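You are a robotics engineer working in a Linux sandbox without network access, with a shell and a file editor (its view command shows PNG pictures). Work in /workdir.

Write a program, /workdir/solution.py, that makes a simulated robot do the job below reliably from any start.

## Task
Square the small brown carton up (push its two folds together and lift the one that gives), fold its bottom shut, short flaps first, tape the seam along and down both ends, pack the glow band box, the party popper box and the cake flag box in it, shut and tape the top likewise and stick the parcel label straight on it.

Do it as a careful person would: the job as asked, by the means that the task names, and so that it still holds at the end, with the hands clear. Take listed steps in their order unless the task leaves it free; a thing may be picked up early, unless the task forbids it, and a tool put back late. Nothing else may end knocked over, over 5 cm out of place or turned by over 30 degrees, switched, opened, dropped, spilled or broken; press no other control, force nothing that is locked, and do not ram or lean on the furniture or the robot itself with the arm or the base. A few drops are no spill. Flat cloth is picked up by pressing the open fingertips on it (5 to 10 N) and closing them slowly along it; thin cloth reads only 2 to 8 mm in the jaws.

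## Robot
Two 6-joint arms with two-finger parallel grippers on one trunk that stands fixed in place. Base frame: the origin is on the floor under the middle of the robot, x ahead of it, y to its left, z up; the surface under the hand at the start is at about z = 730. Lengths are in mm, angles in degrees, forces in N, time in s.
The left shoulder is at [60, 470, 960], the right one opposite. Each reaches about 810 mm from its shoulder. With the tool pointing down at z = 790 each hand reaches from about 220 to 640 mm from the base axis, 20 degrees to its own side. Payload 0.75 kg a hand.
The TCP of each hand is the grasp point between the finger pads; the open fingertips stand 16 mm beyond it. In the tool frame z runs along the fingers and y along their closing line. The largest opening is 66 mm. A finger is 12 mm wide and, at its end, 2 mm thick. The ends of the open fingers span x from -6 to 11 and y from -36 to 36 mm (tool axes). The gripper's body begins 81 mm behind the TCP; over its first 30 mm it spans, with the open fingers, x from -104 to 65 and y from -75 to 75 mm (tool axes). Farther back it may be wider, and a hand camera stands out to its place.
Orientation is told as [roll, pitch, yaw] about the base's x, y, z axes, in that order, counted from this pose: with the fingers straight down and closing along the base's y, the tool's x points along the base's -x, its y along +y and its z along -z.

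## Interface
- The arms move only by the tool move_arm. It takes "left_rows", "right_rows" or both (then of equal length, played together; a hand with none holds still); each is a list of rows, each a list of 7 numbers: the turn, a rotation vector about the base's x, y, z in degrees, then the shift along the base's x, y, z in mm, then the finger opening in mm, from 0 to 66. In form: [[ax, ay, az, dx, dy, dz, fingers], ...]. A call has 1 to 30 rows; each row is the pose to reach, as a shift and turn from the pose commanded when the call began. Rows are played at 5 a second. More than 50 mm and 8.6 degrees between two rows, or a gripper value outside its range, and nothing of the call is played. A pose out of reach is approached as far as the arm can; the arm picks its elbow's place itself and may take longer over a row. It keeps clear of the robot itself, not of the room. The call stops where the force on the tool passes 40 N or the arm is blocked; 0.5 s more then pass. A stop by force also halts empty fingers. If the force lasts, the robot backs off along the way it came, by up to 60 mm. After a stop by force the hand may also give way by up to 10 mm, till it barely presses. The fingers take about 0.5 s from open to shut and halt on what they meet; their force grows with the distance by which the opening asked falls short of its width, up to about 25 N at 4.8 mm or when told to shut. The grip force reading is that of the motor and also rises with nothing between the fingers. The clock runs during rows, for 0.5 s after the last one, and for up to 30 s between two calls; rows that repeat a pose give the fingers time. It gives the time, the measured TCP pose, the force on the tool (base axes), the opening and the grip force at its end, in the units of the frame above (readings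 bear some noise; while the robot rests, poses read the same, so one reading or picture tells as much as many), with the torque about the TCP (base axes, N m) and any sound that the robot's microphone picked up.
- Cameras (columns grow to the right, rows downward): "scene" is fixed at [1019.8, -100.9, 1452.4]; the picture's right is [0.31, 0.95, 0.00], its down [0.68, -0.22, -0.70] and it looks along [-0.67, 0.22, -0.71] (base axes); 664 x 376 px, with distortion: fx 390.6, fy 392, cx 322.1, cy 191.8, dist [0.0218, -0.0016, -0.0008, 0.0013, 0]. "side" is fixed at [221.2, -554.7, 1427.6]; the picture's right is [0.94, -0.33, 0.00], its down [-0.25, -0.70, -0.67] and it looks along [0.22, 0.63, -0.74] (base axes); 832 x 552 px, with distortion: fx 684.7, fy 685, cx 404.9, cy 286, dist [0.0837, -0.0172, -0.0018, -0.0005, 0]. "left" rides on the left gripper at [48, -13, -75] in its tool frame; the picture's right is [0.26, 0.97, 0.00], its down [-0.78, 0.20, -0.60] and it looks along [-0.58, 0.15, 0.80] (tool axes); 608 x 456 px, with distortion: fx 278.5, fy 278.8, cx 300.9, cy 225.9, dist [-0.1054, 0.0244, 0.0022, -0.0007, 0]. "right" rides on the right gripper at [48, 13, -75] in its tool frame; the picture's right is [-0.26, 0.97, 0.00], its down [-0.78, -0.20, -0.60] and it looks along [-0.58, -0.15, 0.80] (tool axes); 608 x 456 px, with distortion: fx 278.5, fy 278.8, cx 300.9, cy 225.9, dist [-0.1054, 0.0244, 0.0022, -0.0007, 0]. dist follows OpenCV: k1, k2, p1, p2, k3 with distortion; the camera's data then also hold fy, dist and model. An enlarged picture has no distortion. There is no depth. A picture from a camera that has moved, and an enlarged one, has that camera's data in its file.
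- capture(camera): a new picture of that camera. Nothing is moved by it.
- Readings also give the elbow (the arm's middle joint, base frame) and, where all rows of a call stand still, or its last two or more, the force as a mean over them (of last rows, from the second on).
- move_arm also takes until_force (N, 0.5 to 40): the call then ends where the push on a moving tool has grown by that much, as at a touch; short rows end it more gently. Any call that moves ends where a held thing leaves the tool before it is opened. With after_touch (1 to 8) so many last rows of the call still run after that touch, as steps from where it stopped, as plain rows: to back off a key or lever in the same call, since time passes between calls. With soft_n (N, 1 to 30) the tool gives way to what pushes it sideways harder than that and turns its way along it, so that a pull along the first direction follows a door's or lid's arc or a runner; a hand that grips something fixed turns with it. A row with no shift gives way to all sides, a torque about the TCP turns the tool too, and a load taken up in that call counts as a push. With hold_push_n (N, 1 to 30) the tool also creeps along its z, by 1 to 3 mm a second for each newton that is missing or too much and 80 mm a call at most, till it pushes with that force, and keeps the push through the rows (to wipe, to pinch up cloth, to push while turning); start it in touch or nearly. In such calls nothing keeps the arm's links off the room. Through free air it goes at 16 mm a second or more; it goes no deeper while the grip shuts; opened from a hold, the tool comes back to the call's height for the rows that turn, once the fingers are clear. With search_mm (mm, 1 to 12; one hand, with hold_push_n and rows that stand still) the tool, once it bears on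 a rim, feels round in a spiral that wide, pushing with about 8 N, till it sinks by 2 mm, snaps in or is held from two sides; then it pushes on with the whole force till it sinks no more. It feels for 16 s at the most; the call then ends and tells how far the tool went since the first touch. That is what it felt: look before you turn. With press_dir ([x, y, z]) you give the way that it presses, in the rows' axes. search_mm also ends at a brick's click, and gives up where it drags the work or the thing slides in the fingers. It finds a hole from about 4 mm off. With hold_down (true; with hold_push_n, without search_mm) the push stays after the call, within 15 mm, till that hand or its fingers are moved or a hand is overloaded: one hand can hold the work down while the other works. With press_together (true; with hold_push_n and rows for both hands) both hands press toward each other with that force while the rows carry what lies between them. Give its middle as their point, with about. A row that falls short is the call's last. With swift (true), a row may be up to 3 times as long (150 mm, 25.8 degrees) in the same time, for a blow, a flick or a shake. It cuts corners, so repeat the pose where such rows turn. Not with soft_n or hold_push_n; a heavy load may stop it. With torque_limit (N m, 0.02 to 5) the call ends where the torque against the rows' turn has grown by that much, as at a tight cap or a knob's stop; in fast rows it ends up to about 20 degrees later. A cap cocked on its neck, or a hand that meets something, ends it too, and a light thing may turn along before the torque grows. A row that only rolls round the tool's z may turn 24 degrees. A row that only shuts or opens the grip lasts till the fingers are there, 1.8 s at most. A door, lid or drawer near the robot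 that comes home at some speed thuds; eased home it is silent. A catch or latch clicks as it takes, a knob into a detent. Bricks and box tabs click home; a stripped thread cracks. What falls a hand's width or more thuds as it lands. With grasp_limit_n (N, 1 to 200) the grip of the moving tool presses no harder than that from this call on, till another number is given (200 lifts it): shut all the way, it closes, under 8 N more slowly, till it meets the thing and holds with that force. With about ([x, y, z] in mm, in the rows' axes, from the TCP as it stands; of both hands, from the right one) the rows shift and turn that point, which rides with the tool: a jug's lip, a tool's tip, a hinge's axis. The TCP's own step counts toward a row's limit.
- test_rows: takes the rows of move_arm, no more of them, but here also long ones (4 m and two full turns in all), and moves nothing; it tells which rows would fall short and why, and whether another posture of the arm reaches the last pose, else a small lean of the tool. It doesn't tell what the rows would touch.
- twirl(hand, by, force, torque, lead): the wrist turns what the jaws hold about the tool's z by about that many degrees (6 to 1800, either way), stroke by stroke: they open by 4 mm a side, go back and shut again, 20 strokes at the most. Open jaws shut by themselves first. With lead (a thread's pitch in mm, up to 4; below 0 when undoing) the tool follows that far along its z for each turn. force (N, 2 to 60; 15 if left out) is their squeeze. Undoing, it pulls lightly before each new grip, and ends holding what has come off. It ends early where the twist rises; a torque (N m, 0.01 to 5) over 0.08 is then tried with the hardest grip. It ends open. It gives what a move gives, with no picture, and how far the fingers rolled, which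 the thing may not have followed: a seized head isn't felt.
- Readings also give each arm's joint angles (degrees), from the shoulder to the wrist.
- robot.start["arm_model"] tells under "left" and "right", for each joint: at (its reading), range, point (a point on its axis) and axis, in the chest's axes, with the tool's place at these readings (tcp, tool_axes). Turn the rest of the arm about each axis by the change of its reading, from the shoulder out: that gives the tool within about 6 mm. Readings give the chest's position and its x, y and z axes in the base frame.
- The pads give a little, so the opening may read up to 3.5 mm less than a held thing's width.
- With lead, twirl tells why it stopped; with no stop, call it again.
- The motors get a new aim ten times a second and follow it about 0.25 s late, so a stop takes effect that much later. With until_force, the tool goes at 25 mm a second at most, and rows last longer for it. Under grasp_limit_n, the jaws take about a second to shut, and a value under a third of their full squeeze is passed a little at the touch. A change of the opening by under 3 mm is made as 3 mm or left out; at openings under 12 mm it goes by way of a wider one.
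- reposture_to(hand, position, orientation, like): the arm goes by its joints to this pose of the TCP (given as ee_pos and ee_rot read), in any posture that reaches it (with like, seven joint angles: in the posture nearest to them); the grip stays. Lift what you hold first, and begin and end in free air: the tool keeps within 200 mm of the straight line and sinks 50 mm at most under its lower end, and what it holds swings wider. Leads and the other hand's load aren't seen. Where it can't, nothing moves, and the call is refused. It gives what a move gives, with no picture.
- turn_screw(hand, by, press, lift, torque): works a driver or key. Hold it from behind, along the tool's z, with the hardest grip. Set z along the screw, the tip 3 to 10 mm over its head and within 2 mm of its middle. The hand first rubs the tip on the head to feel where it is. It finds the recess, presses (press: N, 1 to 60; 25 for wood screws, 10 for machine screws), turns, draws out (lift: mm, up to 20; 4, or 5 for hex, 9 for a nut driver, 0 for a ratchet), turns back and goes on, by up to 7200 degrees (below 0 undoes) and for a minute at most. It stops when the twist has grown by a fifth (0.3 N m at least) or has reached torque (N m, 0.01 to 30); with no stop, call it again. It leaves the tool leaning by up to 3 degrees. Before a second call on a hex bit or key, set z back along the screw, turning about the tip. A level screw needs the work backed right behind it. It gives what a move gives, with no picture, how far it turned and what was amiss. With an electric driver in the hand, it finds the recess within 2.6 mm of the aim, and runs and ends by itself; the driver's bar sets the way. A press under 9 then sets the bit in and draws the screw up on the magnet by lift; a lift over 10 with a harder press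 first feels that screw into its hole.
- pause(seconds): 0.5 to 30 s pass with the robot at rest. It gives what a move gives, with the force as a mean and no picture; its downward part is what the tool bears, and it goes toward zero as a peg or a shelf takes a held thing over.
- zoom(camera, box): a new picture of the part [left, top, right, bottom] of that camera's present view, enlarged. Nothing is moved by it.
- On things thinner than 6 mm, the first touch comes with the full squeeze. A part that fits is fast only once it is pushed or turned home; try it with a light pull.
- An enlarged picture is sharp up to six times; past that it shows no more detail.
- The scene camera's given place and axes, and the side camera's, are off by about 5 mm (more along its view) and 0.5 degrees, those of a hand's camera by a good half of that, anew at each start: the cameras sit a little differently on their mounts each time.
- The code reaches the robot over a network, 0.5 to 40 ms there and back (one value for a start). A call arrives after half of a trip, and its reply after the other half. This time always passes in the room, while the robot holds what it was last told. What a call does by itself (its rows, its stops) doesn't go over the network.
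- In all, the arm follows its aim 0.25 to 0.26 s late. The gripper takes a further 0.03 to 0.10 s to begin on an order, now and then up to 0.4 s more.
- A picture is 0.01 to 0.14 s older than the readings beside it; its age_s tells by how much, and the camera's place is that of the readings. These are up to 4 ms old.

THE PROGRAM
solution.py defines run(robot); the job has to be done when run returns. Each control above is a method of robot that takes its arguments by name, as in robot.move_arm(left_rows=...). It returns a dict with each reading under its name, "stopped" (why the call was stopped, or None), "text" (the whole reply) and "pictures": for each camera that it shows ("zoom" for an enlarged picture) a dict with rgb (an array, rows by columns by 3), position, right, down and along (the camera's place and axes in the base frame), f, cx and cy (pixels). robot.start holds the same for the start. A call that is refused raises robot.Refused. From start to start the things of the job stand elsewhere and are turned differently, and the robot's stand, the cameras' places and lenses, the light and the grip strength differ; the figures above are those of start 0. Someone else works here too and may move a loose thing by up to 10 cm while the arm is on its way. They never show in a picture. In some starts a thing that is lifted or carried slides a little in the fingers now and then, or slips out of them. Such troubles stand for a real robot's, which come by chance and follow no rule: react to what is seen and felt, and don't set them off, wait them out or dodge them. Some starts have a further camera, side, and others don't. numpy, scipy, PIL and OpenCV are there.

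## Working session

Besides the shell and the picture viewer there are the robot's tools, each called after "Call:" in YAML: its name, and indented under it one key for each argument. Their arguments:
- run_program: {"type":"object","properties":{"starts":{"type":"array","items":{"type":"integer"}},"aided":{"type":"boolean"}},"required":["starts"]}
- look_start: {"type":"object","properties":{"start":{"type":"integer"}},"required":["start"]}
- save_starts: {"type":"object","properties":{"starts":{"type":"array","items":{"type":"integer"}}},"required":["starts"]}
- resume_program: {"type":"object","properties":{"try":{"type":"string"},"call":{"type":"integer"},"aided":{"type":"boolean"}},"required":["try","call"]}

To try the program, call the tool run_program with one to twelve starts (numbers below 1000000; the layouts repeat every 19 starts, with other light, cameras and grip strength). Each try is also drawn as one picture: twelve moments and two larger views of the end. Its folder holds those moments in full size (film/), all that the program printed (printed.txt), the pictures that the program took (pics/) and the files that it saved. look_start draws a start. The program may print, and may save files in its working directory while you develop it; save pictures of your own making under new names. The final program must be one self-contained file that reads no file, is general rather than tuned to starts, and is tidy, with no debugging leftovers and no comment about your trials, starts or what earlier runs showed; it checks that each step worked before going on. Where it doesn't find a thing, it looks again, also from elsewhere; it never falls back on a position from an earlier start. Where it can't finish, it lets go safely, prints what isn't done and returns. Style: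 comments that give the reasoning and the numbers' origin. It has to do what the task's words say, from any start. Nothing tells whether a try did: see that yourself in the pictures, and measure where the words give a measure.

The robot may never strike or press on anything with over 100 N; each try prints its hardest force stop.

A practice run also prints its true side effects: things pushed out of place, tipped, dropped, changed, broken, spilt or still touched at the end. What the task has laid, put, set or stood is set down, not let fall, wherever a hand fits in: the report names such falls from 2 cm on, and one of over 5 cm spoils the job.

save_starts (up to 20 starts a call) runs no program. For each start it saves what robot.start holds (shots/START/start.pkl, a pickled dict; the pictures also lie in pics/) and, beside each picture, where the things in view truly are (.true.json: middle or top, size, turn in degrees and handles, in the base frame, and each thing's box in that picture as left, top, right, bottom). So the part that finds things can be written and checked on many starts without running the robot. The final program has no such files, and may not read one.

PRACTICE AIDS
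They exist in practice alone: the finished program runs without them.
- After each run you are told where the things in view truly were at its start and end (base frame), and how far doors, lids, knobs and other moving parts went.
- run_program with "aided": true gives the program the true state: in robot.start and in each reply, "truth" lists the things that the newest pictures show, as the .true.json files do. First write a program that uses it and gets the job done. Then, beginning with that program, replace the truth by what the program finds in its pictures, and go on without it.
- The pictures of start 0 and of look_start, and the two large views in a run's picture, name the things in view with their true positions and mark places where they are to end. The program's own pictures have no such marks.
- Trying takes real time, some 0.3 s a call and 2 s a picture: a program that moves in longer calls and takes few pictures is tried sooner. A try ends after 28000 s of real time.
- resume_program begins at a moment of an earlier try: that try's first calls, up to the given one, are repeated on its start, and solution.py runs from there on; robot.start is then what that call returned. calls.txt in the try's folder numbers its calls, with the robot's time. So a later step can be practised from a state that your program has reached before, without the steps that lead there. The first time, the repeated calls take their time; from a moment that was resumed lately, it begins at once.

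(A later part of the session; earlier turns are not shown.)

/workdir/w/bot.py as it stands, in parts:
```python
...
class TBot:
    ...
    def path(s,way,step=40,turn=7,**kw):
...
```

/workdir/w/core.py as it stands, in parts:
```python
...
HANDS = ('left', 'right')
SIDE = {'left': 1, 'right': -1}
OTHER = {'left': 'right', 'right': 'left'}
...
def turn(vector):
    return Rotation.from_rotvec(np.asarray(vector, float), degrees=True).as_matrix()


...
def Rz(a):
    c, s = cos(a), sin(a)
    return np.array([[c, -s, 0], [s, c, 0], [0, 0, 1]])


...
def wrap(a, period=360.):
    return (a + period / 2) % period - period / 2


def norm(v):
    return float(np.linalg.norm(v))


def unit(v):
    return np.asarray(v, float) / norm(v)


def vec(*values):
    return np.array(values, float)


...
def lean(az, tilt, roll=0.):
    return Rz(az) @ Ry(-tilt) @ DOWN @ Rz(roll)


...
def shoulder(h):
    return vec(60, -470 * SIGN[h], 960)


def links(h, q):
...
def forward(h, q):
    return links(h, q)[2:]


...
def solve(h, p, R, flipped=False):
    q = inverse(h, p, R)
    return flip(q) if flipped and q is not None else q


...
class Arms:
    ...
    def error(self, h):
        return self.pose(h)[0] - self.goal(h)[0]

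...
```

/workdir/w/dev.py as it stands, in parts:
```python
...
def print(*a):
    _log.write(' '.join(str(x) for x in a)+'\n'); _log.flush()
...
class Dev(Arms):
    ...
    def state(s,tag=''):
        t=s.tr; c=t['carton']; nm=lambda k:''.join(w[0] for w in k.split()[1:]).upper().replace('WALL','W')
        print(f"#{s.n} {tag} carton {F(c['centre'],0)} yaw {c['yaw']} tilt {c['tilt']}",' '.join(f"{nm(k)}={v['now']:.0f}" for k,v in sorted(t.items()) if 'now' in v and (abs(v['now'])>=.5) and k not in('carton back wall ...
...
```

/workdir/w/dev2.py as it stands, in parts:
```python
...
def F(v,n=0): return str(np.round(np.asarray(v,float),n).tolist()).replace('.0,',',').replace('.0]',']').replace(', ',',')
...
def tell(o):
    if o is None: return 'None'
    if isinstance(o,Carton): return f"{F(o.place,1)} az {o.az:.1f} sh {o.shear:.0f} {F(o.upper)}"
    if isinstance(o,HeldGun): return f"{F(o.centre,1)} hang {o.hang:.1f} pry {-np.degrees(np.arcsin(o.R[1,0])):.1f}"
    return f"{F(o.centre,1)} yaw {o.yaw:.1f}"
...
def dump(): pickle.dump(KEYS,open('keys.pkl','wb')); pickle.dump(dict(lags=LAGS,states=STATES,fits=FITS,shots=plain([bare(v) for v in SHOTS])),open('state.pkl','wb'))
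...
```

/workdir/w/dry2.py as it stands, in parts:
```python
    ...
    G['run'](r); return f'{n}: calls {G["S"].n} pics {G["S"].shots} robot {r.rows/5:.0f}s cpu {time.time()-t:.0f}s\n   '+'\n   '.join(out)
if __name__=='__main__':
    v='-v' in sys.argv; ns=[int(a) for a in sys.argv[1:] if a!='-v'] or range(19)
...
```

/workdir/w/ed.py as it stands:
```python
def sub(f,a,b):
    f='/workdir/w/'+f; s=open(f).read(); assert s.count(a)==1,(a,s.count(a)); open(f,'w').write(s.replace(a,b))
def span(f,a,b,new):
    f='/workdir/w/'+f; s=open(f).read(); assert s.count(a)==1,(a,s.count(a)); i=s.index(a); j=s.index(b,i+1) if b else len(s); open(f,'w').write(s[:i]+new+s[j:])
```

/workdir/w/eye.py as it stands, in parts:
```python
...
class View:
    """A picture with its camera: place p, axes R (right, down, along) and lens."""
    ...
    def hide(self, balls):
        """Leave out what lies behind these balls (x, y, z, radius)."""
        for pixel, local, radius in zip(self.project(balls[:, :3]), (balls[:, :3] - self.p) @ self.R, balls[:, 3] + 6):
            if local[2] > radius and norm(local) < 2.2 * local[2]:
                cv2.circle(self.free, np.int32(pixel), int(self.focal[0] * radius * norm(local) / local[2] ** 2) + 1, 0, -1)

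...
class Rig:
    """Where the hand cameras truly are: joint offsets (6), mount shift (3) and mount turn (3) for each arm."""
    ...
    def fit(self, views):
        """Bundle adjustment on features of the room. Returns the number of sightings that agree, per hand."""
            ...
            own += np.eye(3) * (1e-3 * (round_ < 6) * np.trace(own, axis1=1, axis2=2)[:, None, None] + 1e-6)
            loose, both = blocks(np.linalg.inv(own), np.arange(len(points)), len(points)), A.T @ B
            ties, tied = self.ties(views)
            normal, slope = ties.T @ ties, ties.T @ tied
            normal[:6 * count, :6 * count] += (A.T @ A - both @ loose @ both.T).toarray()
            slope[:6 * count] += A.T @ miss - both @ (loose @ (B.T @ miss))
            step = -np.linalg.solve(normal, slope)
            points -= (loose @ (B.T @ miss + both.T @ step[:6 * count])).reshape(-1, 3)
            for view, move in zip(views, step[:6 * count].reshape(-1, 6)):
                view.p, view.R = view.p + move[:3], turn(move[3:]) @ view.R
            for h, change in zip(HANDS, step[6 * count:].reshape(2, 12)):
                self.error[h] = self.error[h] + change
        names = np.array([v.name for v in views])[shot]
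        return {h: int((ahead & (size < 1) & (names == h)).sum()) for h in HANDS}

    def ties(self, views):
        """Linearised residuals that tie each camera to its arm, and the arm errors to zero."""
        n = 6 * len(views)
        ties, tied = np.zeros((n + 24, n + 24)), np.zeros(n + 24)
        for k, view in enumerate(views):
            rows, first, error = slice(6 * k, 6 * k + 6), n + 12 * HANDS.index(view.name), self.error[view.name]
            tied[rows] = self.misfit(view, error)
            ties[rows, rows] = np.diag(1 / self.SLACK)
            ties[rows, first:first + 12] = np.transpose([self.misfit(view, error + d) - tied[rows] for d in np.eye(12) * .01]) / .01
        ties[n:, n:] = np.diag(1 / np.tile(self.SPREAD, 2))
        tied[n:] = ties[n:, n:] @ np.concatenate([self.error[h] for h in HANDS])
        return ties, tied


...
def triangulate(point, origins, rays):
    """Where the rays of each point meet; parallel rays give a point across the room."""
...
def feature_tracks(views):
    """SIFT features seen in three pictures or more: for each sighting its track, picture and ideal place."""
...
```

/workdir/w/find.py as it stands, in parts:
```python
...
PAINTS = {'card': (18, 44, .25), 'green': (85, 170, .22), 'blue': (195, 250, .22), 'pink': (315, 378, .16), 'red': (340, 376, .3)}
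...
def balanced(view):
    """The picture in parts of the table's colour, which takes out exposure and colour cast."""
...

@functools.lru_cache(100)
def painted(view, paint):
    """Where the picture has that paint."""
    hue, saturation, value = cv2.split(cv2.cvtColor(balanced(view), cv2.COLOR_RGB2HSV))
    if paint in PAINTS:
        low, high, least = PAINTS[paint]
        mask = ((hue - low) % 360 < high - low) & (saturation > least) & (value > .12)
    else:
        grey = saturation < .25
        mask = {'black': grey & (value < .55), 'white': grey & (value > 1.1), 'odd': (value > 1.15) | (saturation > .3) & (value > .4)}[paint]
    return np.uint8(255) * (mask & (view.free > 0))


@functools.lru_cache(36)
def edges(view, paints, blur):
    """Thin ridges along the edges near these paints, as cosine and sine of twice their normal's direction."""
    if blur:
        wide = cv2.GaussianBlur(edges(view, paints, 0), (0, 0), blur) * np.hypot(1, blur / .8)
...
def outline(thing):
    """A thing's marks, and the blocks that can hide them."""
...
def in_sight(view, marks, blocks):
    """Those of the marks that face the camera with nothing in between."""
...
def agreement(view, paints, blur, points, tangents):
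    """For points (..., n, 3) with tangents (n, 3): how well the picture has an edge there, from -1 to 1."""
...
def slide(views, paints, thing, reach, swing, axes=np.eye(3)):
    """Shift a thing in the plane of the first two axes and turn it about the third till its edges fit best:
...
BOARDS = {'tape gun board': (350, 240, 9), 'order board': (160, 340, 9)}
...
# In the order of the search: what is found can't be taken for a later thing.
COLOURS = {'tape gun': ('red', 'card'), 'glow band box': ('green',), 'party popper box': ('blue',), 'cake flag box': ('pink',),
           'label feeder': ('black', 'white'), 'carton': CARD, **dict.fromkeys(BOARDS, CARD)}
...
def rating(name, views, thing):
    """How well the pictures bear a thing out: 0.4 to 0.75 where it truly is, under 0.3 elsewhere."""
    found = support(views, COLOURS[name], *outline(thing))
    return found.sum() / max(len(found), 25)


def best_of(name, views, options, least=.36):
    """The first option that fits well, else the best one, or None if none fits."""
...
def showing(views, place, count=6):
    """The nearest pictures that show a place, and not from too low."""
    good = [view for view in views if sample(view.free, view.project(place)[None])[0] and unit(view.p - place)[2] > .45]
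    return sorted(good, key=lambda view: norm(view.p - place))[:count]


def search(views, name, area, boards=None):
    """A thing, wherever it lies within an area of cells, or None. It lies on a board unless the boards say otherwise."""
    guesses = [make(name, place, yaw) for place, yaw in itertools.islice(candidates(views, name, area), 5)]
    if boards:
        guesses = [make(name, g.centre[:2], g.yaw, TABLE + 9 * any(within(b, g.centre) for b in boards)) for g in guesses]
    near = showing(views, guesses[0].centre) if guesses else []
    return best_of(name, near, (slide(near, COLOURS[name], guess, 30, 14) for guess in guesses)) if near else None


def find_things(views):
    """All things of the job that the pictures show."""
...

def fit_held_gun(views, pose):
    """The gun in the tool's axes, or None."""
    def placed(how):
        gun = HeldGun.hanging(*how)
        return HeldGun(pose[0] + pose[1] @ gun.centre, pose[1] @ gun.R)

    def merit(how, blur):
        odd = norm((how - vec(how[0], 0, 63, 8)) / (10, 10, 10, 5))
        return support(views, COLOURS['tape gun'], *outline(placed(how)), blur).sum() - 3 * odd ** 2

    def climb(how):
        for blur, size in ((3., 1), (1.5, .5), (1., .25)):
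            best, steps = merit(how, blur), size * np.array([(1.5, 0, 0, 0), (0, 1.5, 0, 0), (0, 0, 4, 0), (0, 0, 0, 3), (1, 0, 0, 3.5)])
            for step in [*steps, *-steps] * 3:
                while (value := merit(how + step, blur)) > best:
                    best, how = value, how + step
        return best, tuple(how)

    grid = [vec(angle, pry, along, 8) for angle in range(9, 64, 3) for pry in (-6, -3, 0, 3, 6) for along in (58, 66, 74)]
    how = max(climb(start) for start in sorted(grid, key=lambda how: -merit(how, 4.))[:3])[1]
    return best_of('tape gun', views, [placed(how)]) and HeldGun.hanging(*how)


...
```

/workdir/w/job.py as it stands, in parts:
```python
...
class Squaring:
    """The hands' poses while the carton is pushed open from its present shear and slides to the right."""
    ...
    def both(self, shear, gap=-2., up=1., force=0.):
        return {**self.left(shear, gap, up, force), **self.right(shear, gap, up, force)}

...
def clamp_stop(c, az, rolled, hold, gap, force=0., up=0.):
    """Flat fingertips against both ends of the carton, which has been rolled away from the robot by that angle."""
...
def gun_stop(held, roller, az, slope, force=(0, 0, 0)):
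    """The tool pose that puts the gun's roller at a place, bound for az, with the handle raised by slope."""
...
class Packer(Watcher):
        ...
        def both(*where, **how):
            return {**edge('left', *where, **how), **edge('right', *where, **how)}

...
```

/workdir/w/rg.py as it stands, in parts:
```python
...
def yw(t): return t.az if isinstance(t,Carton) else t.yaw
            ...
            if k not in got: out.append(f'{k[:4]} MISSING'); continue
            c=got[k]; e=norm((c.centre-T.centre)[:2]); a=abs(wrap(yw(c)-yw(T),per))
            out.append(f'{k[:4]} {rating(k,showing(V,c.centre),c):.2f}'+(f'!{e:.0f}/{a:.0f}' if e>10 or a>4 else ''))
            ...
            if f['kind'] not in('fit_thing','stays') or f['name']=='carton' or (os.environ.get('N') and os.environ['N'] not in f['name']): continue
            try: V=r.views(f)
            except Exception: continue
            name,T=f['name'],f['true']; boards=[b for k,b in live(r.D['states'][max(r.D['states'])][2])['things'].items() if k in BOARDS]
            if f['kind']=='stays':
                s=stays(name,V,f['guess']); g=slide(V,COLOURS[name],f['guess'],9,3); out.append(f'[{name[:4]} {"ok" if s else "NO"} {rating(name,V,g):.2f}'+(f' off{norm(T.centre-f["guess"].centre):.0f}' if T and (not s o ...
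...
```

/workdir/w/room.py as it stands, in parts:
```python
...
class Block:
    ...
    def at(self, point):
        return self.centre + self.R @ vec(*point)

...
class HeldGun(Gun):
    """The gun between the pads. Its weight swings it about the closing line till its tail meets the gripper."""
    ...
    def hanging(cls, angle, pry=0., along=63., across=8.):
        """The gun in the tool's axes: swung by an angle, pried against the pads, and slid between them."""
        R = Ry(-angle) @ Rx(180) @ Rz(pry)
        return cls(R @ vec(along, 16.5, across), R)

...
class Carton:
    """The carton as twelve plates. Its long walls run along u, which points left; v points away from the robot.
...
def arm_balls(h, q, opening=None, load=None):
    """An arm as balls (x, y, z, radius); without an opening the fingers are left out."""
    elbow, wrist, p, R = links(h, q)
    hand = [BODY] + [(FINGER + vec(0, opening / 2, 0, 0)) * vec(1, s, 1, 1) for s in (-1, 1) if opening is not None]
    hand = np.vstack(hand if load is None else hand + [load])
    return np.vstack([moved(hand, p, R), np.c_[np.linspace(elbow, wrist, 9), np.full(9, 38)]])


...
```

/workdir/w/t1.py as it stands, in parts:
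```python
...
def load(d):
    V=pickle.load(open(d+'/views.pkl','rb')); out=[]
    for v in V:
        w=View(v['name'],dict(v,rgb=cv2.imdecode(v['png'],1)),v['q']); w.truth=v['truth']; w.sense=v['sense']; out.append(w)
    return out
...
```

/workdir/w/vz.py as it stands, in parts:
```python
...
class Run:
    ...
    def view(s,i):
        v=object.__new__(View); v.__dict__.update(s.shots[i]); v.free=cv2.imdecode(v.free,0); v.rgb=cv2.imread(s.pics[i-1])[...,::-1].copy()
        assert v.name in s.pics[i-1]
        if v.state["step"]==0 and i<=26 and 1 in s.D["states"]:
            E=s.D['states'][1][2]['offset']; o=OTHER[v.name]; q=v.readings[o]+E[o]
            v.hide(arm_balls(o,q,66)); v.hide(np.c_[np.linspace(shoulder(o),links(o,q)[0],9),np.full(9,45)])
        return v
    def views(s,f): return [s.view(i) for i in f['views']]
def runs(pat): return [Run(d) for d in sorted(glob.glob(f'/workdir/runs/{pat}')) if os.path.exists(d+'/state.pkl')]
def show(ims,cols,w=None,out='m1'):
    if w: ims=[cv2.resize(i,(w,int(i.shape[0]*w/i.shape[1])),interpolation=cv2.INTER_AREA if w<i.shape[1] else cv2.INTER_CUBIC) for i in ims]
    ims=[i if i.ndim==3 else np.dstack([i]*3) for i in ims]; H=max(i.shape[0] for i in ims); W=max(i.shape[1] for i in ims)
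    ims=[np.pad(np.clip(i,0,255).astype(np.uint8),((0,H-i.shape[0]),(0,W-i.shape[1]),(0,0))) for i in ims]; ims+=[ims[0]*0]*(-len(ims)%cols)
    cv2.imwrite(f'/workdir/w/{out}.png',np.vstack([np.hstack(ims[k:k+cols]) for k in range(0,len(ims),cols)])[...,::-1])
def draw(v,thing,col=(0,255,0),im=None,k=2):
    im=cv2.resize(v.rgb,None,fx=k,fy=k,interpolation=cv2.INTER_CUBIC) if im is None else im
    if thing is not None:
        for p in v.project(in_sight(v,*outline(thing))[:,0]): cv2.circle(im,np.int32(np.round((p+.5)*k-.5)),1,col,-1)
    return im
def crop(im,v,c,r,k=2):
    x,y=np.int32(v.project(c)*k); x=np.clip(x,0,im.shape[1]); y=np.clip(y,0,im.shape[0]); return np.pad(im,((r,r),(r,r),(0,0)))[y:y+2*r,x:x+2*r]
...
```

```bash
cd /workdir/w; python3 - <<'E'
from ed import sub
import inspect, ed; print(inspect.getsource(ed))
E
(OMP_NUM_THREADS=1 timeout 550 python3 rg.py survey '085*' '080*' '07[5-9]*' > /tmp/s.txt 2>&1 &) ; N=cake OMP_NUM_THREADS=1 timeout 500 python3 rg.py things '07[5-9]*' '08*'; sleep 120; cat /tmp/s.txt
```

```text
def sub(f,a,b):
    f='/workdir/w/'+f; s=open(f).read(); assert s.count(a)==1,(a,s.count(a)); open(f,'w').write(s.replace(a,b))
def span(f,a,b,new):
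    f='/workdir/w/'+f; s=open(f).read(); assert s.count(a)==1,(a,s.count(a)); i=s.index(a); j=s.index(b,i+1) if b else len(s); open(f,'w').write(s[:i]+new+s[j:])

Traceback (most recent call last):
  File "/workdir/w/rg.py", line 4, in <module>
    mode=sys.argv[1]; RS=sum((runs(p) for p in sys.argv[2:]),[]); seen=set()
                         ~~~^^^^^^^^^^^^^^^^^^^^^^^^^^^^^^^^^^^^
  File "/workdir/w/rg.py", line 4, in <genexpr>
    mode=sys.argv[1]; RS=sum((runs(p) for p in sys.argv[2:]),[]); seen=set()
                              ~~~~^^^
  File "<string>", line 20, in runs
  File "<string>", line 10, in __init__
KeyError: 'fits'Traceback (most recent call last):
  File "/workdir/w/rg.py", line 4, in <module>
    mode=sys.argv[1]; RS=sum((runs(p) for p in sys.argv[2:]),[]); seen=set()
                         ~~~^^^^^^^^^^^^^^^^^^^^^^^^^^^^^^^^^^^^
  File "/workdir/w/rg.py", line 4, in <genexpr>
    mode=sys.argv[1]; RS=sum((runs(p) for p in sys.argv[2:]),[]); seen=set()
                              ~~~~^^^
  File "<string>", line 20, in runs
  File "<string>", line 10, in __init__
KeyError: 'fits'
```

```bash
cd /workdir/w; python3 - <<'E'
from ed import sub
sub('vz.py',"if os.path.exists(d+'/state.pkl')]","if os.path.exists(d+'/state.pkl') and 'fits' in pickle.load(open(d+'/state.pkl','rb'))]")
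E
OMP_NUM_THREADS=1 timeout 400 python3 rg.py survey '085*' '080*' '07[5-9]*' > /tmp/s.txt 2>&1 & N=cake OMP_NUM_THREADS=1 timeout 400 python3 rg.py things '07[5-9]*' '08*'; wait; cat /tmp/s.txt
```

```text
080_start26 cake 0.74 [cake ok 0.72]
085_start19 cake 0.51 [cake ok 0.66]
085_start20 cake NONE cake NONE cake NONE
085_start21 cake 0.76 [cake ok 0.76]
085_start25 cake 0.60 [cake ok 0.44]
085_start29 cake 0.63 [cake ok 0.60] cake NONE cake NONE cake NONE
085_start35 cake 0.64 [cake ok 0.35]
085_start19 8s glow 0.75 part 0.54 cake 0.59 tape 0.75 labe 0.54 orde 0.54 tape 0.60!4/89 cart 0.52
085_start20 8s glow 0.63 part 0.57 cake 0.41 tape 0.71 labe 0.49 orde 0.39 tape 0.49!7/90 cart 0.51
085_start21 7s glow 0.60 part 0.53 cake 0.63 tape 0.72 labe 0.57 orde 0.51 tape 0.54!6/89 cart 0.51
Traceback (most recent call last):
  File "/workdir/w/rg.py", line 9, in <module>
    seen.add(r.name[4:]); f=fs[0]; V=r.views(f); t=time.time(); got=find_things(V); out=[]
                                     ~~~~~~~^^^
  File "<string>", line 19, in views
  File "<string>", line 14, in view
AssertionError
```

```bash
cd /workdir/w; python3 - <<'E'
from ed import sub, span
span('find.py','@functools.lru_cache(100)\ndef painted','@functools.lru_cache(36)','''@functools.lru_cache(100)
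def painted(view, paint):
    """Where the picture has that paint."""
    hue, saturation, value = cv2.split(cv2.cvtColor(balanced(view), cv2.COLOR_RGB2HSV))
    if paint in PAINTS:
        low, high, least = PAINTS[paint]
        mask = ((hue - low) % 360 < high - low) & (saturation > least) & (value > .12)
        if paint == 'card':  # Where its red is overexposed, brown turns pale yellow.
            mask |= (view.rgb[..., 0] > 245) & (abs(hue - 45) < 22) & (abs(saturation - .25) < .15)
    else:
        grey = saturation < .25
        mask = {'black': grey & (value < .55), 'pale': grey & (value > .9), 'white': grey & (value > 1.1),
                'odd': (value > 1.15) | (saturation > .3) & (value > .4)}[paint]
    return np.uint8(255) * (mask & (view.free > 0))


''')
sub('find.py',"'cake flag box': ('pink',)","'cake flag box': ('pink', 'pale')")
sub('find.py',"""    return best_of(name, near, (slide(near, COLOURS[name], guess, 30, 14) for guess in guesses)) if near else None""",
"""    least = .2 if name in BOARDS else .36  # What lies on a board hides much of its rim.
    return best_of(name, near, (slide(near, COLOURS[name], guess, 30, 14) for guess in guesses), least) if near else None""")
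sub('rg.py',"seen.add(r.name[4:]); f=fs[0]; V=r.views(f);","f=fs[0]\n        try: V=r.views(f)\n        except AssertionError: continue\n        seen.add(r.name[4:]);")
sub('rg.py',"a=abs(wrap(yw(c)-yw(T),per))","a=abs(wrap(yw(c)-yw(T)+(90 if k in BOARDS and (c.half[0]>c.half[1])!=(T.half[0]>T.half[1]) else 0),per))")
E
OMP_NUM_THREADS=1 timeout 400 python3 rg.py survey '085*' '080*' '07[5-9]*' > /tmp/s.txt 2>&1 & N=cake OMP_NUM_THREADS=1 timeout 400 python3 rg.py things '07[5-9]*' '08*'; wait; cat /tmp/s.txt
```

```text
080_start26 cake 0.75 [cake ok 0.73]
085_start19 cake 0.75 [cake ok 0.77]
085_start20 cake 0.70 cake 0.67 cake 0.62
085_start21 cake 0.76 [cake ok 0.80]
085_start25 cake 0.69 [cake ok 0.49]
085_start29 cake 0.75 [cake ok 0.70] cake 0.73 cake 0.63 cake 0.60
085_start35 cake 0.70 [cake ok 0.45]
085_start19 8s glow 0.75 part 0.54 cake 0.70 tape 0.77 labe 0.54 orde 0.56 tape 0.62 cart 0.52
085_start20 8s glow 0.63 part 0.57 cake 0.63 tape 0.71 labe 0.49 orde 0.49 tape 0.50 cart 0.51
085_start21 7s glow 0.60 part 0.53 cake 0.74 tape 0.72 labe 0.57 orde 0.52 tape 0.54 cart 0.51
085_start23 8s glow MISSING part MISSING cake MISSING tape MISSING labe MISSING orde MISSING tape MISSING cart MISSING
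085_start24 7s glow 0.64 part 0.50 cake 0.64 tape 0.73 labe 0.48 orde 0.48 tape 0.64 cart 0.52
085_start25 7s glow 0.56 part 0.49!10/0 cake 0.60!11/0 tape 0.65 labe 0.59 orde 0.51!12/0 tape 0.61 cart 0.54
085_start27 7s glow 0.63 part 0.64 cake 0.63 tape 0.65 labe 0.55 orde 0.53 tape 0.54 cart 0.53
085_start28 9s glow 0.41 part MISSING cake 0.38 tape 0.50 labe 0.44 orde 0.42 tape 0.52 cart 0.40
085_start29 6s glow 0.58 part 0.56 cake 0.67 tape 0.68 labe 0.47 orde 0.50 tape 0.50 cart 0.51
085_start32 8s glow 0.62 part 0.60 cake 0.62 tape 0.71 labe 0.48 orde 0.49 tape 0.45 cart 0.52
085_start35 8s glow 0.59 part 0.51 cake 0.60 tape 0.63 labe 0.56 orde 0.47 tape 0.47 cart 0.55
080_start22 8s glow 0.65 part 0.62 cake 0.69 tape 0.63 labe 0.42 orde 0.51 tape 0.62 cart 0.53
080_start26 7s glow 0.59 part 0.63 cake 0.64 tape 0.62 labe 0.55 orde 0.52 tape 0.59 cart 0.51
```

```bash
cd /workdir/w; cat > t13.py <<'E'
exec(open('/workdir/w/vz.py').read())
ims=[]
for r in ('085_start28',):
    R=Run(r)
    f=[f for f in R.fits if f['kind']=='find_things'][-1]; V=R.views(f)
    for name in ('party popper box','tape gun','carton'):
        T=f['true'][name]; S=showing(V,T.centre); g=slide(S,COLOURS[name],T,14,6)
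        print(r,name,tell(T),tell(g),f'{rating(name,S,g):.2f}')
        for v in S:
            one=slide([v],COLOURS[name],g,14,4); print('    ',v.index,v.name,F(v.p),F(one.centre-T.centre,1),f'{rating(name,[v],one):.2f}')
            ims.append(crop(draw(v,g),v,g.centre,200))
show(ims,6,266)
E
timeout 300 python3 t13.py; grep -n "cake\|popper\|carton v" ../runs/085_start25/log.txt | cut -c1-170 | head -20
```

```text
085_start28 party popper box [470,355,760] yaw 80.0 [474.4,346.8,760] yaw 79.0 0.41
     23 left [412,144,971] [3.7,-2.4,0] 0.81
     11 left [394,427,1053] [4.4,-8.6,0] 0.57
     31 left [309,413,1091] [4.7,-7.9,0] 0.52
     1 left [332,505,1125] [5,-10.3,0] 0.51
     27 left [281,441,1144] [5.4,-7.9,0] 0.46
     21 left [180,200,1056] [8,-4.9,0] 0.51
085_start28 tape gun [404,-337,768] yaw 3.0 [400.1,-339,768] yaw 6.8 0.44
     24 right [413,-149,970] [-6.6,-7.9,0] 0.72
     26 right [360,-171,987] [-4.5,-7,0] 0.78
     12 right [385,-430,1056] [-4.2,0.3,0] 0.63
     32 right [306,-414,1090] [-3.9,0.3,0] 0.72
     22 right [185,-207,1058] [0.3,-5.3,0] 0.83
     2 right [325,-513,1122] [-4.2,3.4,0] 0.74
085_start28 carton [397.9,15.1] az 93.0 sh 2 [0,0,0,0] [397.5,15.2] az 91.7 sh 2 [0,0,0,0] 0.40
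     7 left [337,248,982] [0.7,-6.4,0] 0.45
     8 right [330,-256,982] [-0.9,1.3,0] 0.49
     13 left [327,217,1108] [1,-9.7,0] 0.50
     9 left [498,218,1106] [-1.1,-5.2,0] 0.52
     14 right [324,-233,1105] [2.4,0,0] 0.55
     10 right [500,-232,1103] [-0.4,0,0] 0.57
2:   glow b:[-8,6] party :[-10,3] cake f:[-10,2] tape g:[-7,5] label :[-8,2] order :[-12,2] tape g:[-8,4] carton:[-8,3]
4:#49 carton v28 [344.1,24.1] az 96.3 sh 2 [0,0,0,0] r0.57 | true [351.8,19.5] az 96.0 sh 2 [0,0,0,0] 
6:#59 carton v32 [411,25.3] az 73.1 sh 2 [0,0,0,0] r0.57 | true [420.1,21.3] az 73.0 sh 2 [0,0,0,0] 
8:#79 carton v36 [402.2,-5.2] az 72.1 sh 86 [0,0,0,0] r0.55 | true [410.3,-9.2] az 72.0 sh 86 [0,0,0,0] 
10:#97 carton v38 [331.7,-0.1] az 78.4 sh 93 [2,0,2,0] r0.48 | true [339.7,-4.4] az 78.0 sh 93 [0,0,-0,0] 
12:#107 carton v40 [331.2,3.1] az 79.4 sh 89 [70,0,67,-2] r0.47 | true [339.2,-1.3] az 79.0 sh 90 [71,0,68,0] 
14:#121 carton v42 [355.7,-0.2] az 80.4 sh 87 [90,0,87,60] r0.44 | true [364.1,-4.9] az 80.0 sh 88 [89,0,86,59] 
15:#139 carton v44 [353,0.8] az 81.8 sh 88 [90,88,90,88] r0.61 | true [361.5,-3.8] az 82.0 sh 88 [90,90,90,90] 
19:#183 carton v50 [353.9,0.3] az 82.4 sh 87 [90,90,90,88] r0.55 | true [362.5,-2.8] az 82.0 sh 88 [90,90,90,90] 
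22:#192 carton v52 [352,2.3] az 134.9 sh 89 [90,90,90,90] r0.49 | true [360.4,-2] az 135.0 sh 88 [90,90,90,90] 
23:#201 carton v54 [350.8,0.4] az 224.9 sh 88 [90,90,90,90] r0.49 | true [359,-3.6] az 225.0 sh 88 [90,90,90,90] 
24:#210 carton v56 [351,0.1] az 264.1 sh 87 [90,90,90,90] r0.54 | true [360.1,-3.9] az 264.0 sh 88 [90,90,90,90] 
28:#256 carton v62 [351.5,0.2] az 84.1 sh 87 [90,90,90,90] r0.50 | true [360.1,-3.7] az 84.0 sh 88 [90,90,90,90] 
31:#274 carton v64 [466.2,8.5] az 89.2 sh 90 [0,0,0,0] r0.50 | true [475,-1] az 89.0 sh 90 [0,0,0,0] 
32:#286 carton v66 [359.1,0.8] az 84.8 sh 90 [0,0,0,0] r0.48 | true [367.6,-3.9] az 84.0 sh 92 [-1,-0,-1,0] 
34:#294 carton v68 [359,0.7] az 81.2 sh 90 [0,-10,0,-10] r0.50 | true [367.2,-2.9] az 81.0 sh 92 [-1,-9,-1,-9] 
37:#316 carton v73 [359.7,-0.7] az 81.3 sh 90 [0,-8,0,-10] r0.43 | true [368.2,-3.9] az 81.0 sh 92 [-1,-9,-1,-9] 
38:== 11 packing the party popper box at call 316, 1486s
39:#319 party popper box v74 [464.6,326.7,760] yaw 90.5 r0.75 | true [474,325,760] yaw 90.0 
40:#338 carton v78 [358,1.2] az 80.2 sh 90 [-2,-8,0,-10] r0.41 | true [366.1,-1.2] az 80.0 sh 92 [-1,-9,-1,-9] 
```

View /workdir/w/m1.png

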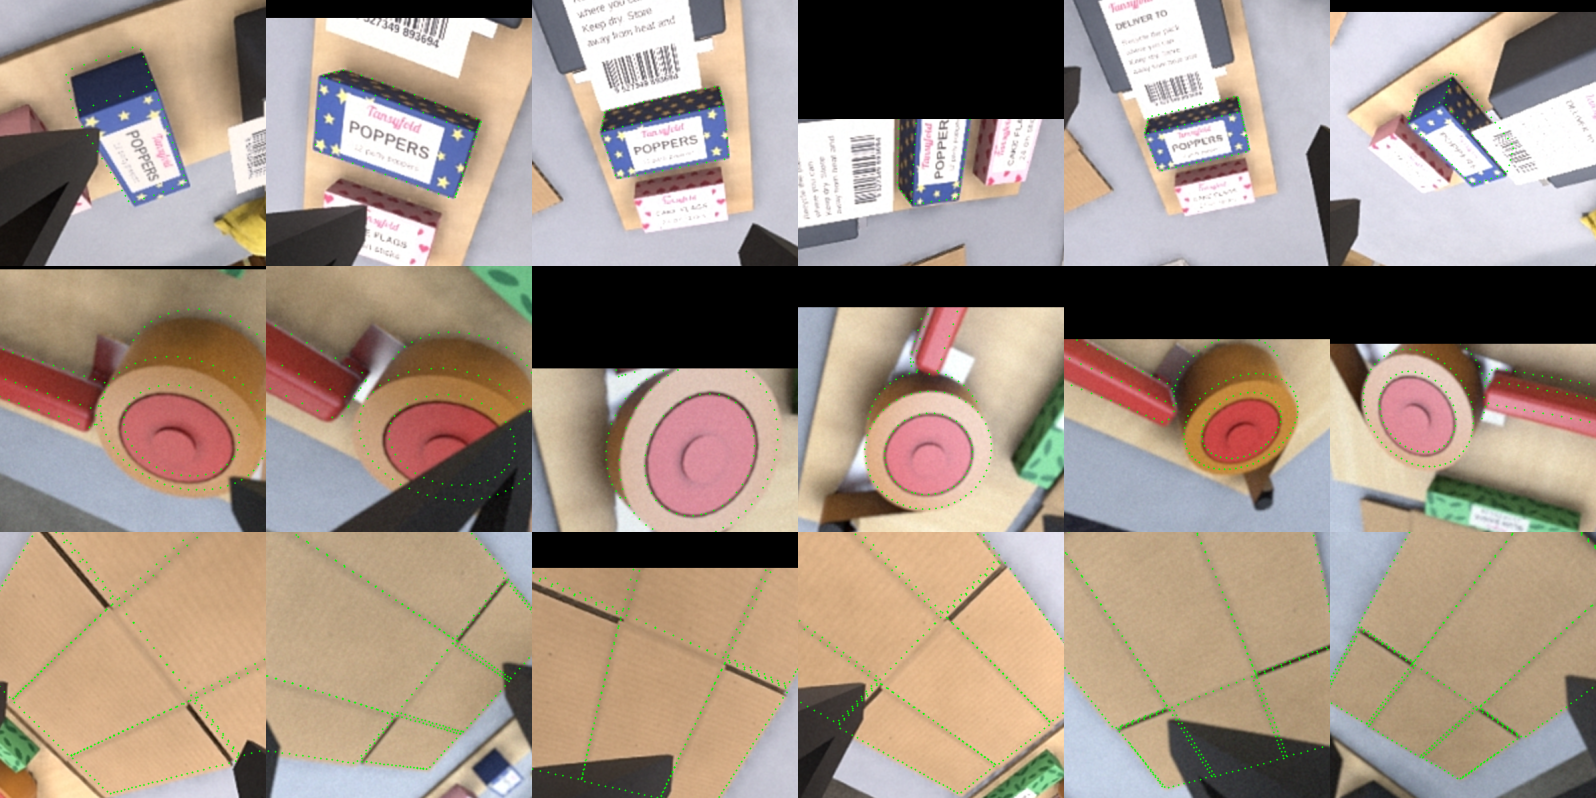

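```bash
cd /workdir/w; cat > t14.py <<'E'
exec(open('/workdir/w/vz.py').read())
for r in sys.argv[1:]:
    R=Run(r); f=[f for f in R.fits if f['kind']=='find_things'][0]; V=R.views(f); out=[]
    for name in ('party popper box','label feeder','tape gun','glow band box','carton'):
        T=f['true'][name]; S=showing(V,T.centre,10); best=[]
        for dz in range(-10,11,2):
            W=[copy.copy(v) for v in S] if False else S
            for v in S: v.p=v.p-dz*Z
            g=slide(S,COLOURS[name],T,14,3); best.append((rating(name,S,g),dz,g))
            for v in S: v.p=v.p+dz*Z
        b=max(best,key=lambda b:b[0]); out.append(f'{name[:4]} {F((b[2].centre-T.centre)[:2])} z{b[1]:+d} {best[5][0]:.2f}>{b[0]:.2f} |')
    print(r[4:],*out,flush=True)
E
export OMP_NUM_THREADS=1; timeout 500 python3 t14.py 085_start19 085_start20 085_start21 085_start24 085_start25 080_start26 > /tmp/a.txt & timeout 500 python3 t14.py 085_start27 085_start28 085_start29 085_start32 085_start35 080_start22; wait; cat /tmp/a.txt
```

```text
start27 part [6,-4] z+0 0.64>0.64 | labe [5,-5] z+0 0.55>0.55 | tape [-1,-3] z+0 0.65>0.65 | glow [-0,-7] z-2 0.63>0.65 | cart [2,-4] z+0 0.56>0.56 |
start28 part [3,-7] z+6 0.35>0.48 | labe [4,-5] z+4 0.43>0.54 | tape [-6,-1] z+8 0.51>0.72 | glow [-3,-2] z+6 0.41>0.63 | cart [-0,-4] z+6 0.41>0.51 |
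start29 part [5,0] z-2 0.56>0.62 | labe [5,0] z-2 0.48>0.54 | tape [-0,-5] z-2 0.68>0.72 | glow [2,-3] z-2 0.59>0.65 | cart [3,-2] z-2 0.53>0.54 |
start32 part [-1,1] z-2 0.56>0.63 | labe [0,1] z-2 0.48>0.52 | tape [-4,-2] z-2 0.70>0.73 | glow [-2,-1] z-2 0.62>0.70 | cart [-2,-1] z-2 0.53>0.55 |
start35 part [2,-2] z-2 0.51>0.55 | labe [2,-1] z-2 0.56>0.56 | tape [-2,-3] z-2 0.64>0.74 | glow [-0,-3] z-4 0.59>0.69 | cart [0,-3] z-2 0.57>0.58 |
start22 part [-4,4] z+2 0.55>0.58 | labe [-4,5] z+4 0.44>0.54 | tape [-0,4] z+4 0.63>0.71 | glow [1,3] z+2 0.66>0.71 | cart [-2,3] z+2 0.55>0.57 |
start19 part [5,-2] z+0 0.53>0.53 | labe [3,-3] z+2 0.54>0.55 | tape [-1,-4] z+0 0.76>0.76 | glow [1,-3] z+0 0.70>0.70 | cart [2,-3] z+0 0.55>0.55 |
start20 part [-4,-1] z-2 0.57>0.60 | labe [-5,-1] z-2 0.50>0.51 | tape [-7,-3] z-2 0.71>0.75 | glow [-6,-3] z-2 0.59>0.66 | cart [-6,-3] z-2 0.55>0.56 |
start21 part [5,-3] z-2 0.53>0.55 | labe [5,-5] z-2 0.55>0.56 | tape [-2,-5] z-2 0.72>0.74 | glow [-0,-7] z-4 0.58>0.64 | cart [2,-6] z-2 0.54>0.56 |
start24 part [-9,-2] z+2 0.51>0.53 | labe [-7,-2] z+2 0.48>0.59 | tape [-10,1] z+2 0.73>0.74 | glow [-8,-1] z+2 0.65>0.67 | cart [-9,-1] z+2 0.55>0.55 |
start25 part [-9,3] z-2 0.46>0.48 | labe [-8,2] z+0 0.59>0.59 | tape [-7,7] z+2 0.67>0.70 | glow [-8,5] z+0 0.56>0.56 | cart [-8,3] z+0 0.55>0.55 |
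start26 part [-6,-0] z+0 0.63>0.63 | labe [-7,-1] z+0 0.55>0.55 | tape [-3,5] z+2 0.63>0.71 | glow [-3,3] z+2 0.59>0.64 | cart [-4,1] z+0 0.53>0.53 |
```

```bash
cd /workdir/w; cat > t15.py <<'E'
exec(open('/workdir/w/vz.py').read())
import json
def raw(R):
    V=[]
    for i in range(1,27):
        j=json.load(open(R.pics[i-1].replace('.png','.json'))); s=R.shots[i]
        j['rgb']=cv2.imread(R.pics[i-1])[...,::-1].copy(); V.append(View(s['name'],j,s['readings']))
    return V
if __name__=='__main__':
  for r in sys.argv[1:]:
    R=Run(r); V=raw(R); t=time.time(); T=feature_tracks(V); pickle.dump(T,open(f'/tmp/tracks_{r}.pkl','wb')); print(r,time.time()-t,len(T[0]),flush=True)
E
ls ../runs/085_start28/pics | head -4; cat ../runs/085_start28/pics/$(ls ../runs/085_start28/pics | grep json | sed -n 6p); export OMP_NUM_THREADS=1; timeout 500 python3 t15.py 085_start19 085_start20 085_start21 085_start24 085_start25 080_start26 > /tmp/a.txt & timeout 500 python3 t15.py 085_start27 085_start28 085_start29 085_start32 085_start35 080_start22; wait; cat /tmp/a.txt
```

```text
000_left.json
000_left.png
000_right.json
000_right.png
{"position": [328.5, -512.4, 1118.5], "right": [-0.9492, -0.1498, -0.2768], "down": [-0.3134, 0.532, 0.7867], "along": [0.0294, 0.8334, -0.5519], "f": 278.5, "cx": 300.9, "cy": 225.9, "fy": 278.8, "dist": [-0.1054, 0.0244, 0.0022, -0.0007, 0], "model": "radial", "age_s": 0.121}085_start27 14.593797445297241 3288
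085_start28 22.293824911117554 4012
085_start29 23.48156976699829 4946
085_start32 25.685012578964233 4101
085_start35 19.23210310935974 4219
080_start22 23.694194078445435 5224
085_start19 21.649041414260864 4220
085_start20 18.08525776863098 3978
085_start21 20.102596521377563 4983
085_start24 19.165181875228882 4248
085_start25 19.82508873939514 4020
080_start26 19.452584266662598 4839
```

```bash
cd /workdir/w; cat > t16.py <<'E'
exec(open('/workdir/w/t15.py').read().split("if __name__")[0])
ims=[]
for r in sys.argv[1:]:
    R=Run(r); f=[f for f in R.fits if f['kind']=='find_things'][0]; V=R.views(f)[:26]
    point,shot,flat=pickle.load(open(f'/tmp/tracks_{r}.pkl','rb'))
    p,M=np.array([v.p for v in V])[shot],np.array([v.R for v in V])[shot]
    P=triangulate(point,p,np.einsum('nij,nj->ni',M,np.c_[flat,np.ones(len(flat))]))
    loc=np.einsum('nji,nj->ni',M,P[point]-p); e=np.linalg.norm(loc[:,:2]/loc[:,2:]-flat,axis=1)*278
    worst=np.zeros(len(P)); np.maximum.at(worst,point,e)
    ok=(worst<2.5)&(P[:,0]>150)&(P[:,0]<900)&(abs(P[:,1])<800)&(abs(P[:,2]-760)<70)
    print(r,len(P),ok.sum(),np.histogram(P[ok,2],np.arange(716,760,2))[0])
    im=np.zeros((400,800,3),np.uint8)
    for x,y,z in P[ok]:
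        cv2.circle(im,(int(400-y/2),int(450-x/2)),3,tuple(int(c) for c in cv2.applyColorMap(np.uint8([[np.clip((z-720)*6,0,255)]]),cv2.COLORMAP_JET)[0,0][::-1]),-1)
    ims.append(im)
show(ims,2)
E
timeout 500 python3 t16.py 085_start19 085_start20 085_start25 085_start28 085_start35 080_start22
```

```text
085_start19 999 106 [1 0 0 1 1 1 1 2 1 3 4 3 1 1 5 1 2 1 2 2 4]
085_start20 953 102 [ 0  0  0  0  0  0  2  1  6  6  3 10  6  3  1  0  0  2  0  1  1]
085_start25 946 80 [0 1 0 0 0 1 0 1 1 2 3 3 9 2 2 0 0 0 0 2 1]
085_start28 948 56 [0 0 0 0 0 0 0 1 1 0 0 1 2 0 4 3 1 0 2 2 0]
085_start35 989 111 [ 0  0  0  1  0  0  0  0  3  4 11 15  6  2  3  2  1  0  0  1  0]
080_start22 1189 94 [0 0 0 0 0 0 0 0 1 1 0 2 2 6 5 0 2 1 1 0 2]
```

```bash
cd /workdir/w; python3 - <<'E'
from ed import sub, span
span('eye.py',"            for view, move in zip(views, step[:6 * count].reshape(-1, 6)):","    def ties(self, views):",'''            self.adjust(views, step)
        self.normal, names = normal, np.array([v.name for v in views])[shot]
        return {h: int((ahead & (size < 1) & (names == h)).sum()) for h in HANDS}

    def adjust(self, views, step):
        for view, move in zip(views, step[:-24].reshape(-1, 6)):
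            view.p, view.R = view.p + move[:3], turn(move[3:]) @ view.R
        for h, change in zip(HANDS, step[-24:].reshape(2, 12)):
            self.error[h] = self.error[h] + change

    def level(self, views, sightings, axes=(Z,)):
        """Features alone leave the height of the whole room loose by some millimetres; things of known height fix it.
        A sighting holds the pictures of a thing, its place in them, and its shift from there to its true height."""
        rows, wanted = [], []
        for (seen, place, shift), axis in itertools.product(sightings, axes):
            across = [(np.eye(3) - np.outer(*[unit(place - view.p)] * 2)) / norm(place - view.p) ** 2 for view in seen]
            row = np.zeros(len(self.normal))
            for view, part in zip(seen, across):
                pull = part @ np.linalg.solve(sum(across), axis)
                row[6 * views.index(view):][:6] = np.r_[pull, np.radians(np.cross(place - view.p, pull))]
            rows.append(row)
            wanted.append(shift @ axis)
        rows = np.array(rows)
        self.adjust(views, np.linalg.solve(self.normal + rows.T @ rows, rows.T @ wanted))

''')
span('find.py',"def fit_held_gun","    def placed(how):",'''def climb(merit, start, steps):
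    """Follow a merit uphill, in ever smaller steps on ever sharper edges. Returns the merit and the place reached."""
    for blur, size in ((3., 1), (1.5, .5), (1., .25)):
        best = merit(start, blur)
        for step in [*size * np.array(steps), *-size * np.array(steps)] * 3:
            while (value := merit(start + step, blur)) > best:
                best, start = value, start + step
    return best, tuple(start)


def sighting(name, views, thing):
    """The pictures that show a thing, its place in them if its height is left free, and the shift back to that height."""
    seen = showing(views, thing.centre, 10)
    marks, blocks = outline(thing)
    shown = [in_sight(view, marks, blocks) for view in seen]

    def merit(how, blur):
        R = Rz(how[3])
        return sum(agreement(view, COLOURS[name], blur, thing.centre + how[:3] + (own[:, 0] - thing.centre) @ R.T, own[:, 1] @ R.T).sum()
                   for view, own in zip(seen, shown) if len(own))

    how = max(climb(merit, vec(0, 0, z, 0), np.diag([2, 2, 2, 1])) for z in (-6, 0, 6))[1]
    return seen, thing.centre + how[:3], -how[2] * Z


def fit_held_gun(views, pose):
    """The gun in the tool's axes, or None."""
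''')
span('find.py',"    def climb(how):","    grid = [vec(angle, pry",'')
sub('find.py',"    how = max(climb(start) for start in sorted(grid, key=lambda how: -merit(how, 4.))[:3])[1]","    steps = (1.5, 0, 0, 0), (0, 1.5, 0, 0), (0, 0, 4, 0), (0, 0, 0, 3), (1, 0, 0, 3.5)\n    how = max(climb(merit, start, steps) for start in sorted(grid, key=lambda how: -merit(how, 4.))[:3])[1]")
E
cat > t17.py <<'E'
exec(open('/workdir/w/t15.py').read().split("if __name__")[0])
c0=Carton((350,0),90.)
POSES=[('sq',Squaring(Carton((390,10),90.,True,2.),100).both(2)),('clamp',clamp_stop(c0.c,90,0,(-12,35),0)),('pick',{h:(vec(400,330*s,770),lean(0,0),0) for h,s in SIDE.items()}),('gun',gun_stop(HeldGun.hanging(50),vec(350,-100,920),270,15))]
for r in sys.argv[1:]:
    R=Run(r); V=raw(R); TR=pickle.load(open(f'/tmp/tracks_{r}.pkl','rb')); feature_tracks=lambda v:TR
    rig=Rig(V[:2]); rig.fit(V); f=[f for f in R.fits if f['kind']=='find_things'][0]
    for v in V:
        o=OTHER[v.name]; q=v.readings[o]+rig.error[o][:6]; v.hide(arm_balls(o,q,66)); v.hide(np.c_[np.linspace(shoulder(o),links(o,q)[0],9),np.full(9,45)])
    th=find_things(V); t=time.time(); names=[k for k in th if k not in BOARDS]; S=[sighting(k,V,th[k]) for k in names]; t=time.time()-t
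    E0=copy.deepcopy(rig.error); P0=[(v.p,v.R) for v in V]
    def reset():
        rig.error=copy.deepcopy(E0)
        for v,(p,M) in zip(V,P0): v.p,v.R=p,M
    rig.level(V,[(s,p,f['true'][k].centre-p) for k,(s,p,_) in zip(names,S)],np.eye(3)); REF=copy.deepcopy(rig.error); reset()
    rig.level(V,S); E1=copy.deepcopy(rig.error); th1=find_things(V)
    print(r,f'{t:.1f}s dz',F([-s[2][2] for s in S],1),'after',F([-sighting(k,V,th1[k])[2][2] for k in names],1),'ratings',F([rating(k,showing(V,t.centre),t) for k,t in th1.items()],2))
    for E,T in((E0,th),(E1,th1)):
        out=[]; off=T['carton'].centre-f['true']['carton'].centre
        for n,stop in POSES:
            for h in stop:
                q=solve(h,*stop[h][:2]); out.append(f"{n[:2]}{h[0]}"+F(stop[h][0]-forward(h,q-E[h][:6]+REF[h][:6])[0]-off*(X+Y),0))
        print('    ',*out,flush=True)
E
export OMP_NUM_THREADS=1; timeout 550 python3 t17.py 085_start19 085_start20 085_start21 085_start24 085_start25 080_start26 > /tmp/a.txt 2>&1 & timeout 550 python3 t17.py 085_start27 085_start28 085_start29 085_start32 085_start35 080_start22; wait; cat /tmp/a.txt
```

```text
085_start27 3.6s dz [-0.5,-3,-1,0,-0.5,-0.5] after [0,0,-0.5,0,0,0] ratings [0.65,0.64,0.64,0.63,0.55,0.53,0.55,0.54]
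     sql[-1,3,-1] sqr[-1,2,0] cll[-2,3,-1] clr[-1,3,0] pil[-1,3,-0] pir[-2,2,0] gur[-2,3,0]
     sql[-1,3,-0] sqr[-1,2,0] cll[-2,3,-0] clr[-1,3,0] pil[-1,3,-0] pir[-2,2,0] gur[-2,3,0]
085_start28 3.5s dz [7.5,7,6,5.5,6] after [4.5,3.5,3,2,3] ratings [0.57,0.56,0.44,0.54,0.53,0.47,0.67,0.47]
     sql[0,-2,1] sqr[0,-1,2] cll[-0,-2,1] clr[-0,-1,2] pil[1,-2,1] pir[-0,-1,1] gur[-1,-1,1]
     sql[-0,1,-0] sqr[-0,1,0] cll[-0,1,-0] clr[-0,2,0] pil[0,1,-0] pir[-1,2,0] gur[-1,2,0]
085_start29 3.1s dz [-1.5,-2.5,-3,-2.5,-2,-2.5] after [-0.5,-1.5,-1,-1.5,-1,-1] ratings [0.72,0.62,0.6,0.67,0.52,0.52,0.54,0.55]
     sql[-2,2,-1] sqr[-2,1,-0] cll[-2,2,-1] clr[-2,1,-0] pil[-2,2,-0] pir[-3,1,-0] gur[-3,2,-0]
     sql[-2,2,-0] sqr[-2,1,0] cll[-2,2,-0] clr[-2,1,0] pil[-2,2,-0] pir[-3,1,0] gur[-3,1,0]
085_start32 3.7s dz [-1.5,-2.5,-2.5,-2,-2.5,-2.5] after [-0.5,-1.5,-1.5,-1,-1,-1] ratings [0.74,0.68,0.66,0.65,0.52,0.54,0.5,0.54]
     sql[2,1,-0] sqr[2,-0,-0] cll[2,0,-1] clr[2,0,-0] pil[2,0,-0] pir[2,0,-0] gur[2,0,-0]
     sql[2,0,-0] sqr[2,0,0] cll[2,0,-0] clr[2,0,0] pil[2,0,-0] pir[2,0,0] gur[2,0,0]
085_start35 4.0s dz [-2.5,-3.5,-2,-2.5,-1,-2] after [-1.5,-2,-1,-1.5,0,-1] ratings [0.71,0.65,0.54,0.64,0.57,0.56,0.51,0.52]
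     sql[-0,2,-1] sqr[-0,2,-0] cll[-0,3,-1] clr[-0,2,-0] pil[-0,2,-1] pir[-1,2,-0] gur[-1,2,-0]
     sql[0,2,-0] sqr[-0,2,0] cll[-0,2,-0] clr[-0,2,0] pil[0,2,-0] pir[-0,2,0] gur[-0,2,0]
080_start22 3.8s dz [3,2,2,2,4,3] after [2,1,0.5,0.5,2.5,1.5] ratings [0.69,0.7,0.65,0.72,0.51,0.55,0.66,0.54]
     sql[1,-2,1] sqr[1,-2,0] cll[1,-3,1] clr[1,-2,0] pil[1,-3,1] pir[2,-2,0] gur[2,-2,0]
     sql[1,-2,0] sqr[1,-2,-0] cll[2,-2,0] clr[1,-2,-0] pil[1,-2,0] pir[2,-2,-0] gur[2,-2,-0]
085_start19 3.9s dz [0,-1,0.5,0,1,0] after [0,-1,0.5,0,1,0] ratings [0.75,0.75,0.55,0.69,0.54,0.52,0.62,0.56]
     sql[-1,2,-0] sqr[-1,2,0] cll[-1,2,-0] clr[-1,2,0] pil[-1,2,-0] pir[-2,2,0] gur[-2,2,0]
     sql[-1,2,-0] sqr[-1,2,0] cll[-1,2,-0] clr[-1,2,0] pil[-1,2,-0] pir[-2,2,0] gur[-2,2,0]
085_start20 4.1s dz [-2,-2,-1.5,-1.5,-2,-2] after [-0.5,-1,-0.5,0,0,-1] ratings [0.75,0.69,0.59,0.66,0.51,0.53,0.54,0.52]
     sql[4,2,-0] sqr[4,2,-0] cll[4,3,-1] clr[4,2,-0] pil[4,2,-0] pir[4,3,-0] gur[4,3,0]
     sql[4,2,-0] sqr[4,2,0] cll[5,2,-0] clr[5,3,0] pil[5,2,-0] pir[4,3,0] gur[5,3,0]
085_start21 3.9s dz [-2,-3.5,-1.5,-1,-1.5,-2] after [-1,-2,-1,0,-0.5,-1.5] ratings [0.75,0.62,0.55,0.76,0.58,0.51,0.59,0.54]
     sql[-0,4,-1] sqr[-0,3,0] cll[-0,4,-1] clr[-0,4,0] pil[0,4,-1] pir[-1,3,0] gur[-1,4,0]
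     sql[-1,4,-0] sqr[-1,4,1] cll[-1,4,-0] clr[-1,4,0] pil[-1,4,-0] pir[-2,4,0] gur[-2,5,0]
085_start24 3.6s dz [1,1.5,1.5,1.5,3,1] after [0.5,0.5,0.5,0.5,2,0.5] ratings [0.75,0.66,0.53,0.66,0.53,0.53,0.63,0.5]
     sql[6,-0,0] sqr[7,1,0] cll[7,0,0] clr[7,1,0] pil[7,-0,0] pir[7,1,0] gur[7,1,1]
     sql[6,1,0] sqr[6,1,0] cll[7,1,-0] clr[7,1,-0] pil[6,0,-0] pir[6,1,-0] gur[7,2,0]
085_start25 4.3s dz [2,-0.5,-1.5,-2,0,0] after [1.5,0,-1,-1,0,0] ratings [0.66,0.56,0.5,0.61,0.59,0.54,0.61,0.5]
     sql[6,-3,0] sqr[6,-2,-1] cll[6,-3,0] clr[6,-2,-1] pil[5,-3,0] pir[6,-2,-1] gur[7,-2,-0]
     sql[6,-3,0] sqr[6,-2,-0] cll[6,-3,0] clr[6,-2,-0] pil[5,-3,0] pir[7,-2,-0] gur[7,-2,-0]
080_start26 3.7s dz [2.5,2,0.5,1.5,1,0.5] after [2,1.5,0,0.5,0.5,0] ratings [0.67,0.62,0.63,0.65,0.56,0.52,0.57,0.53]
     sql[3,0,0] sqr[3,1,-0] cll[3,0,0] clr[3,1,0] pil[3,-0,0] pir[3,1,-0] gur[4,1,0]
     sql[3,-0,0] sqr[3,0,-0] cll[3,-0,0] clr[3,0,-0] pil[3,-0,0] pir[3,1,-0] gur[4,1,-0]
```

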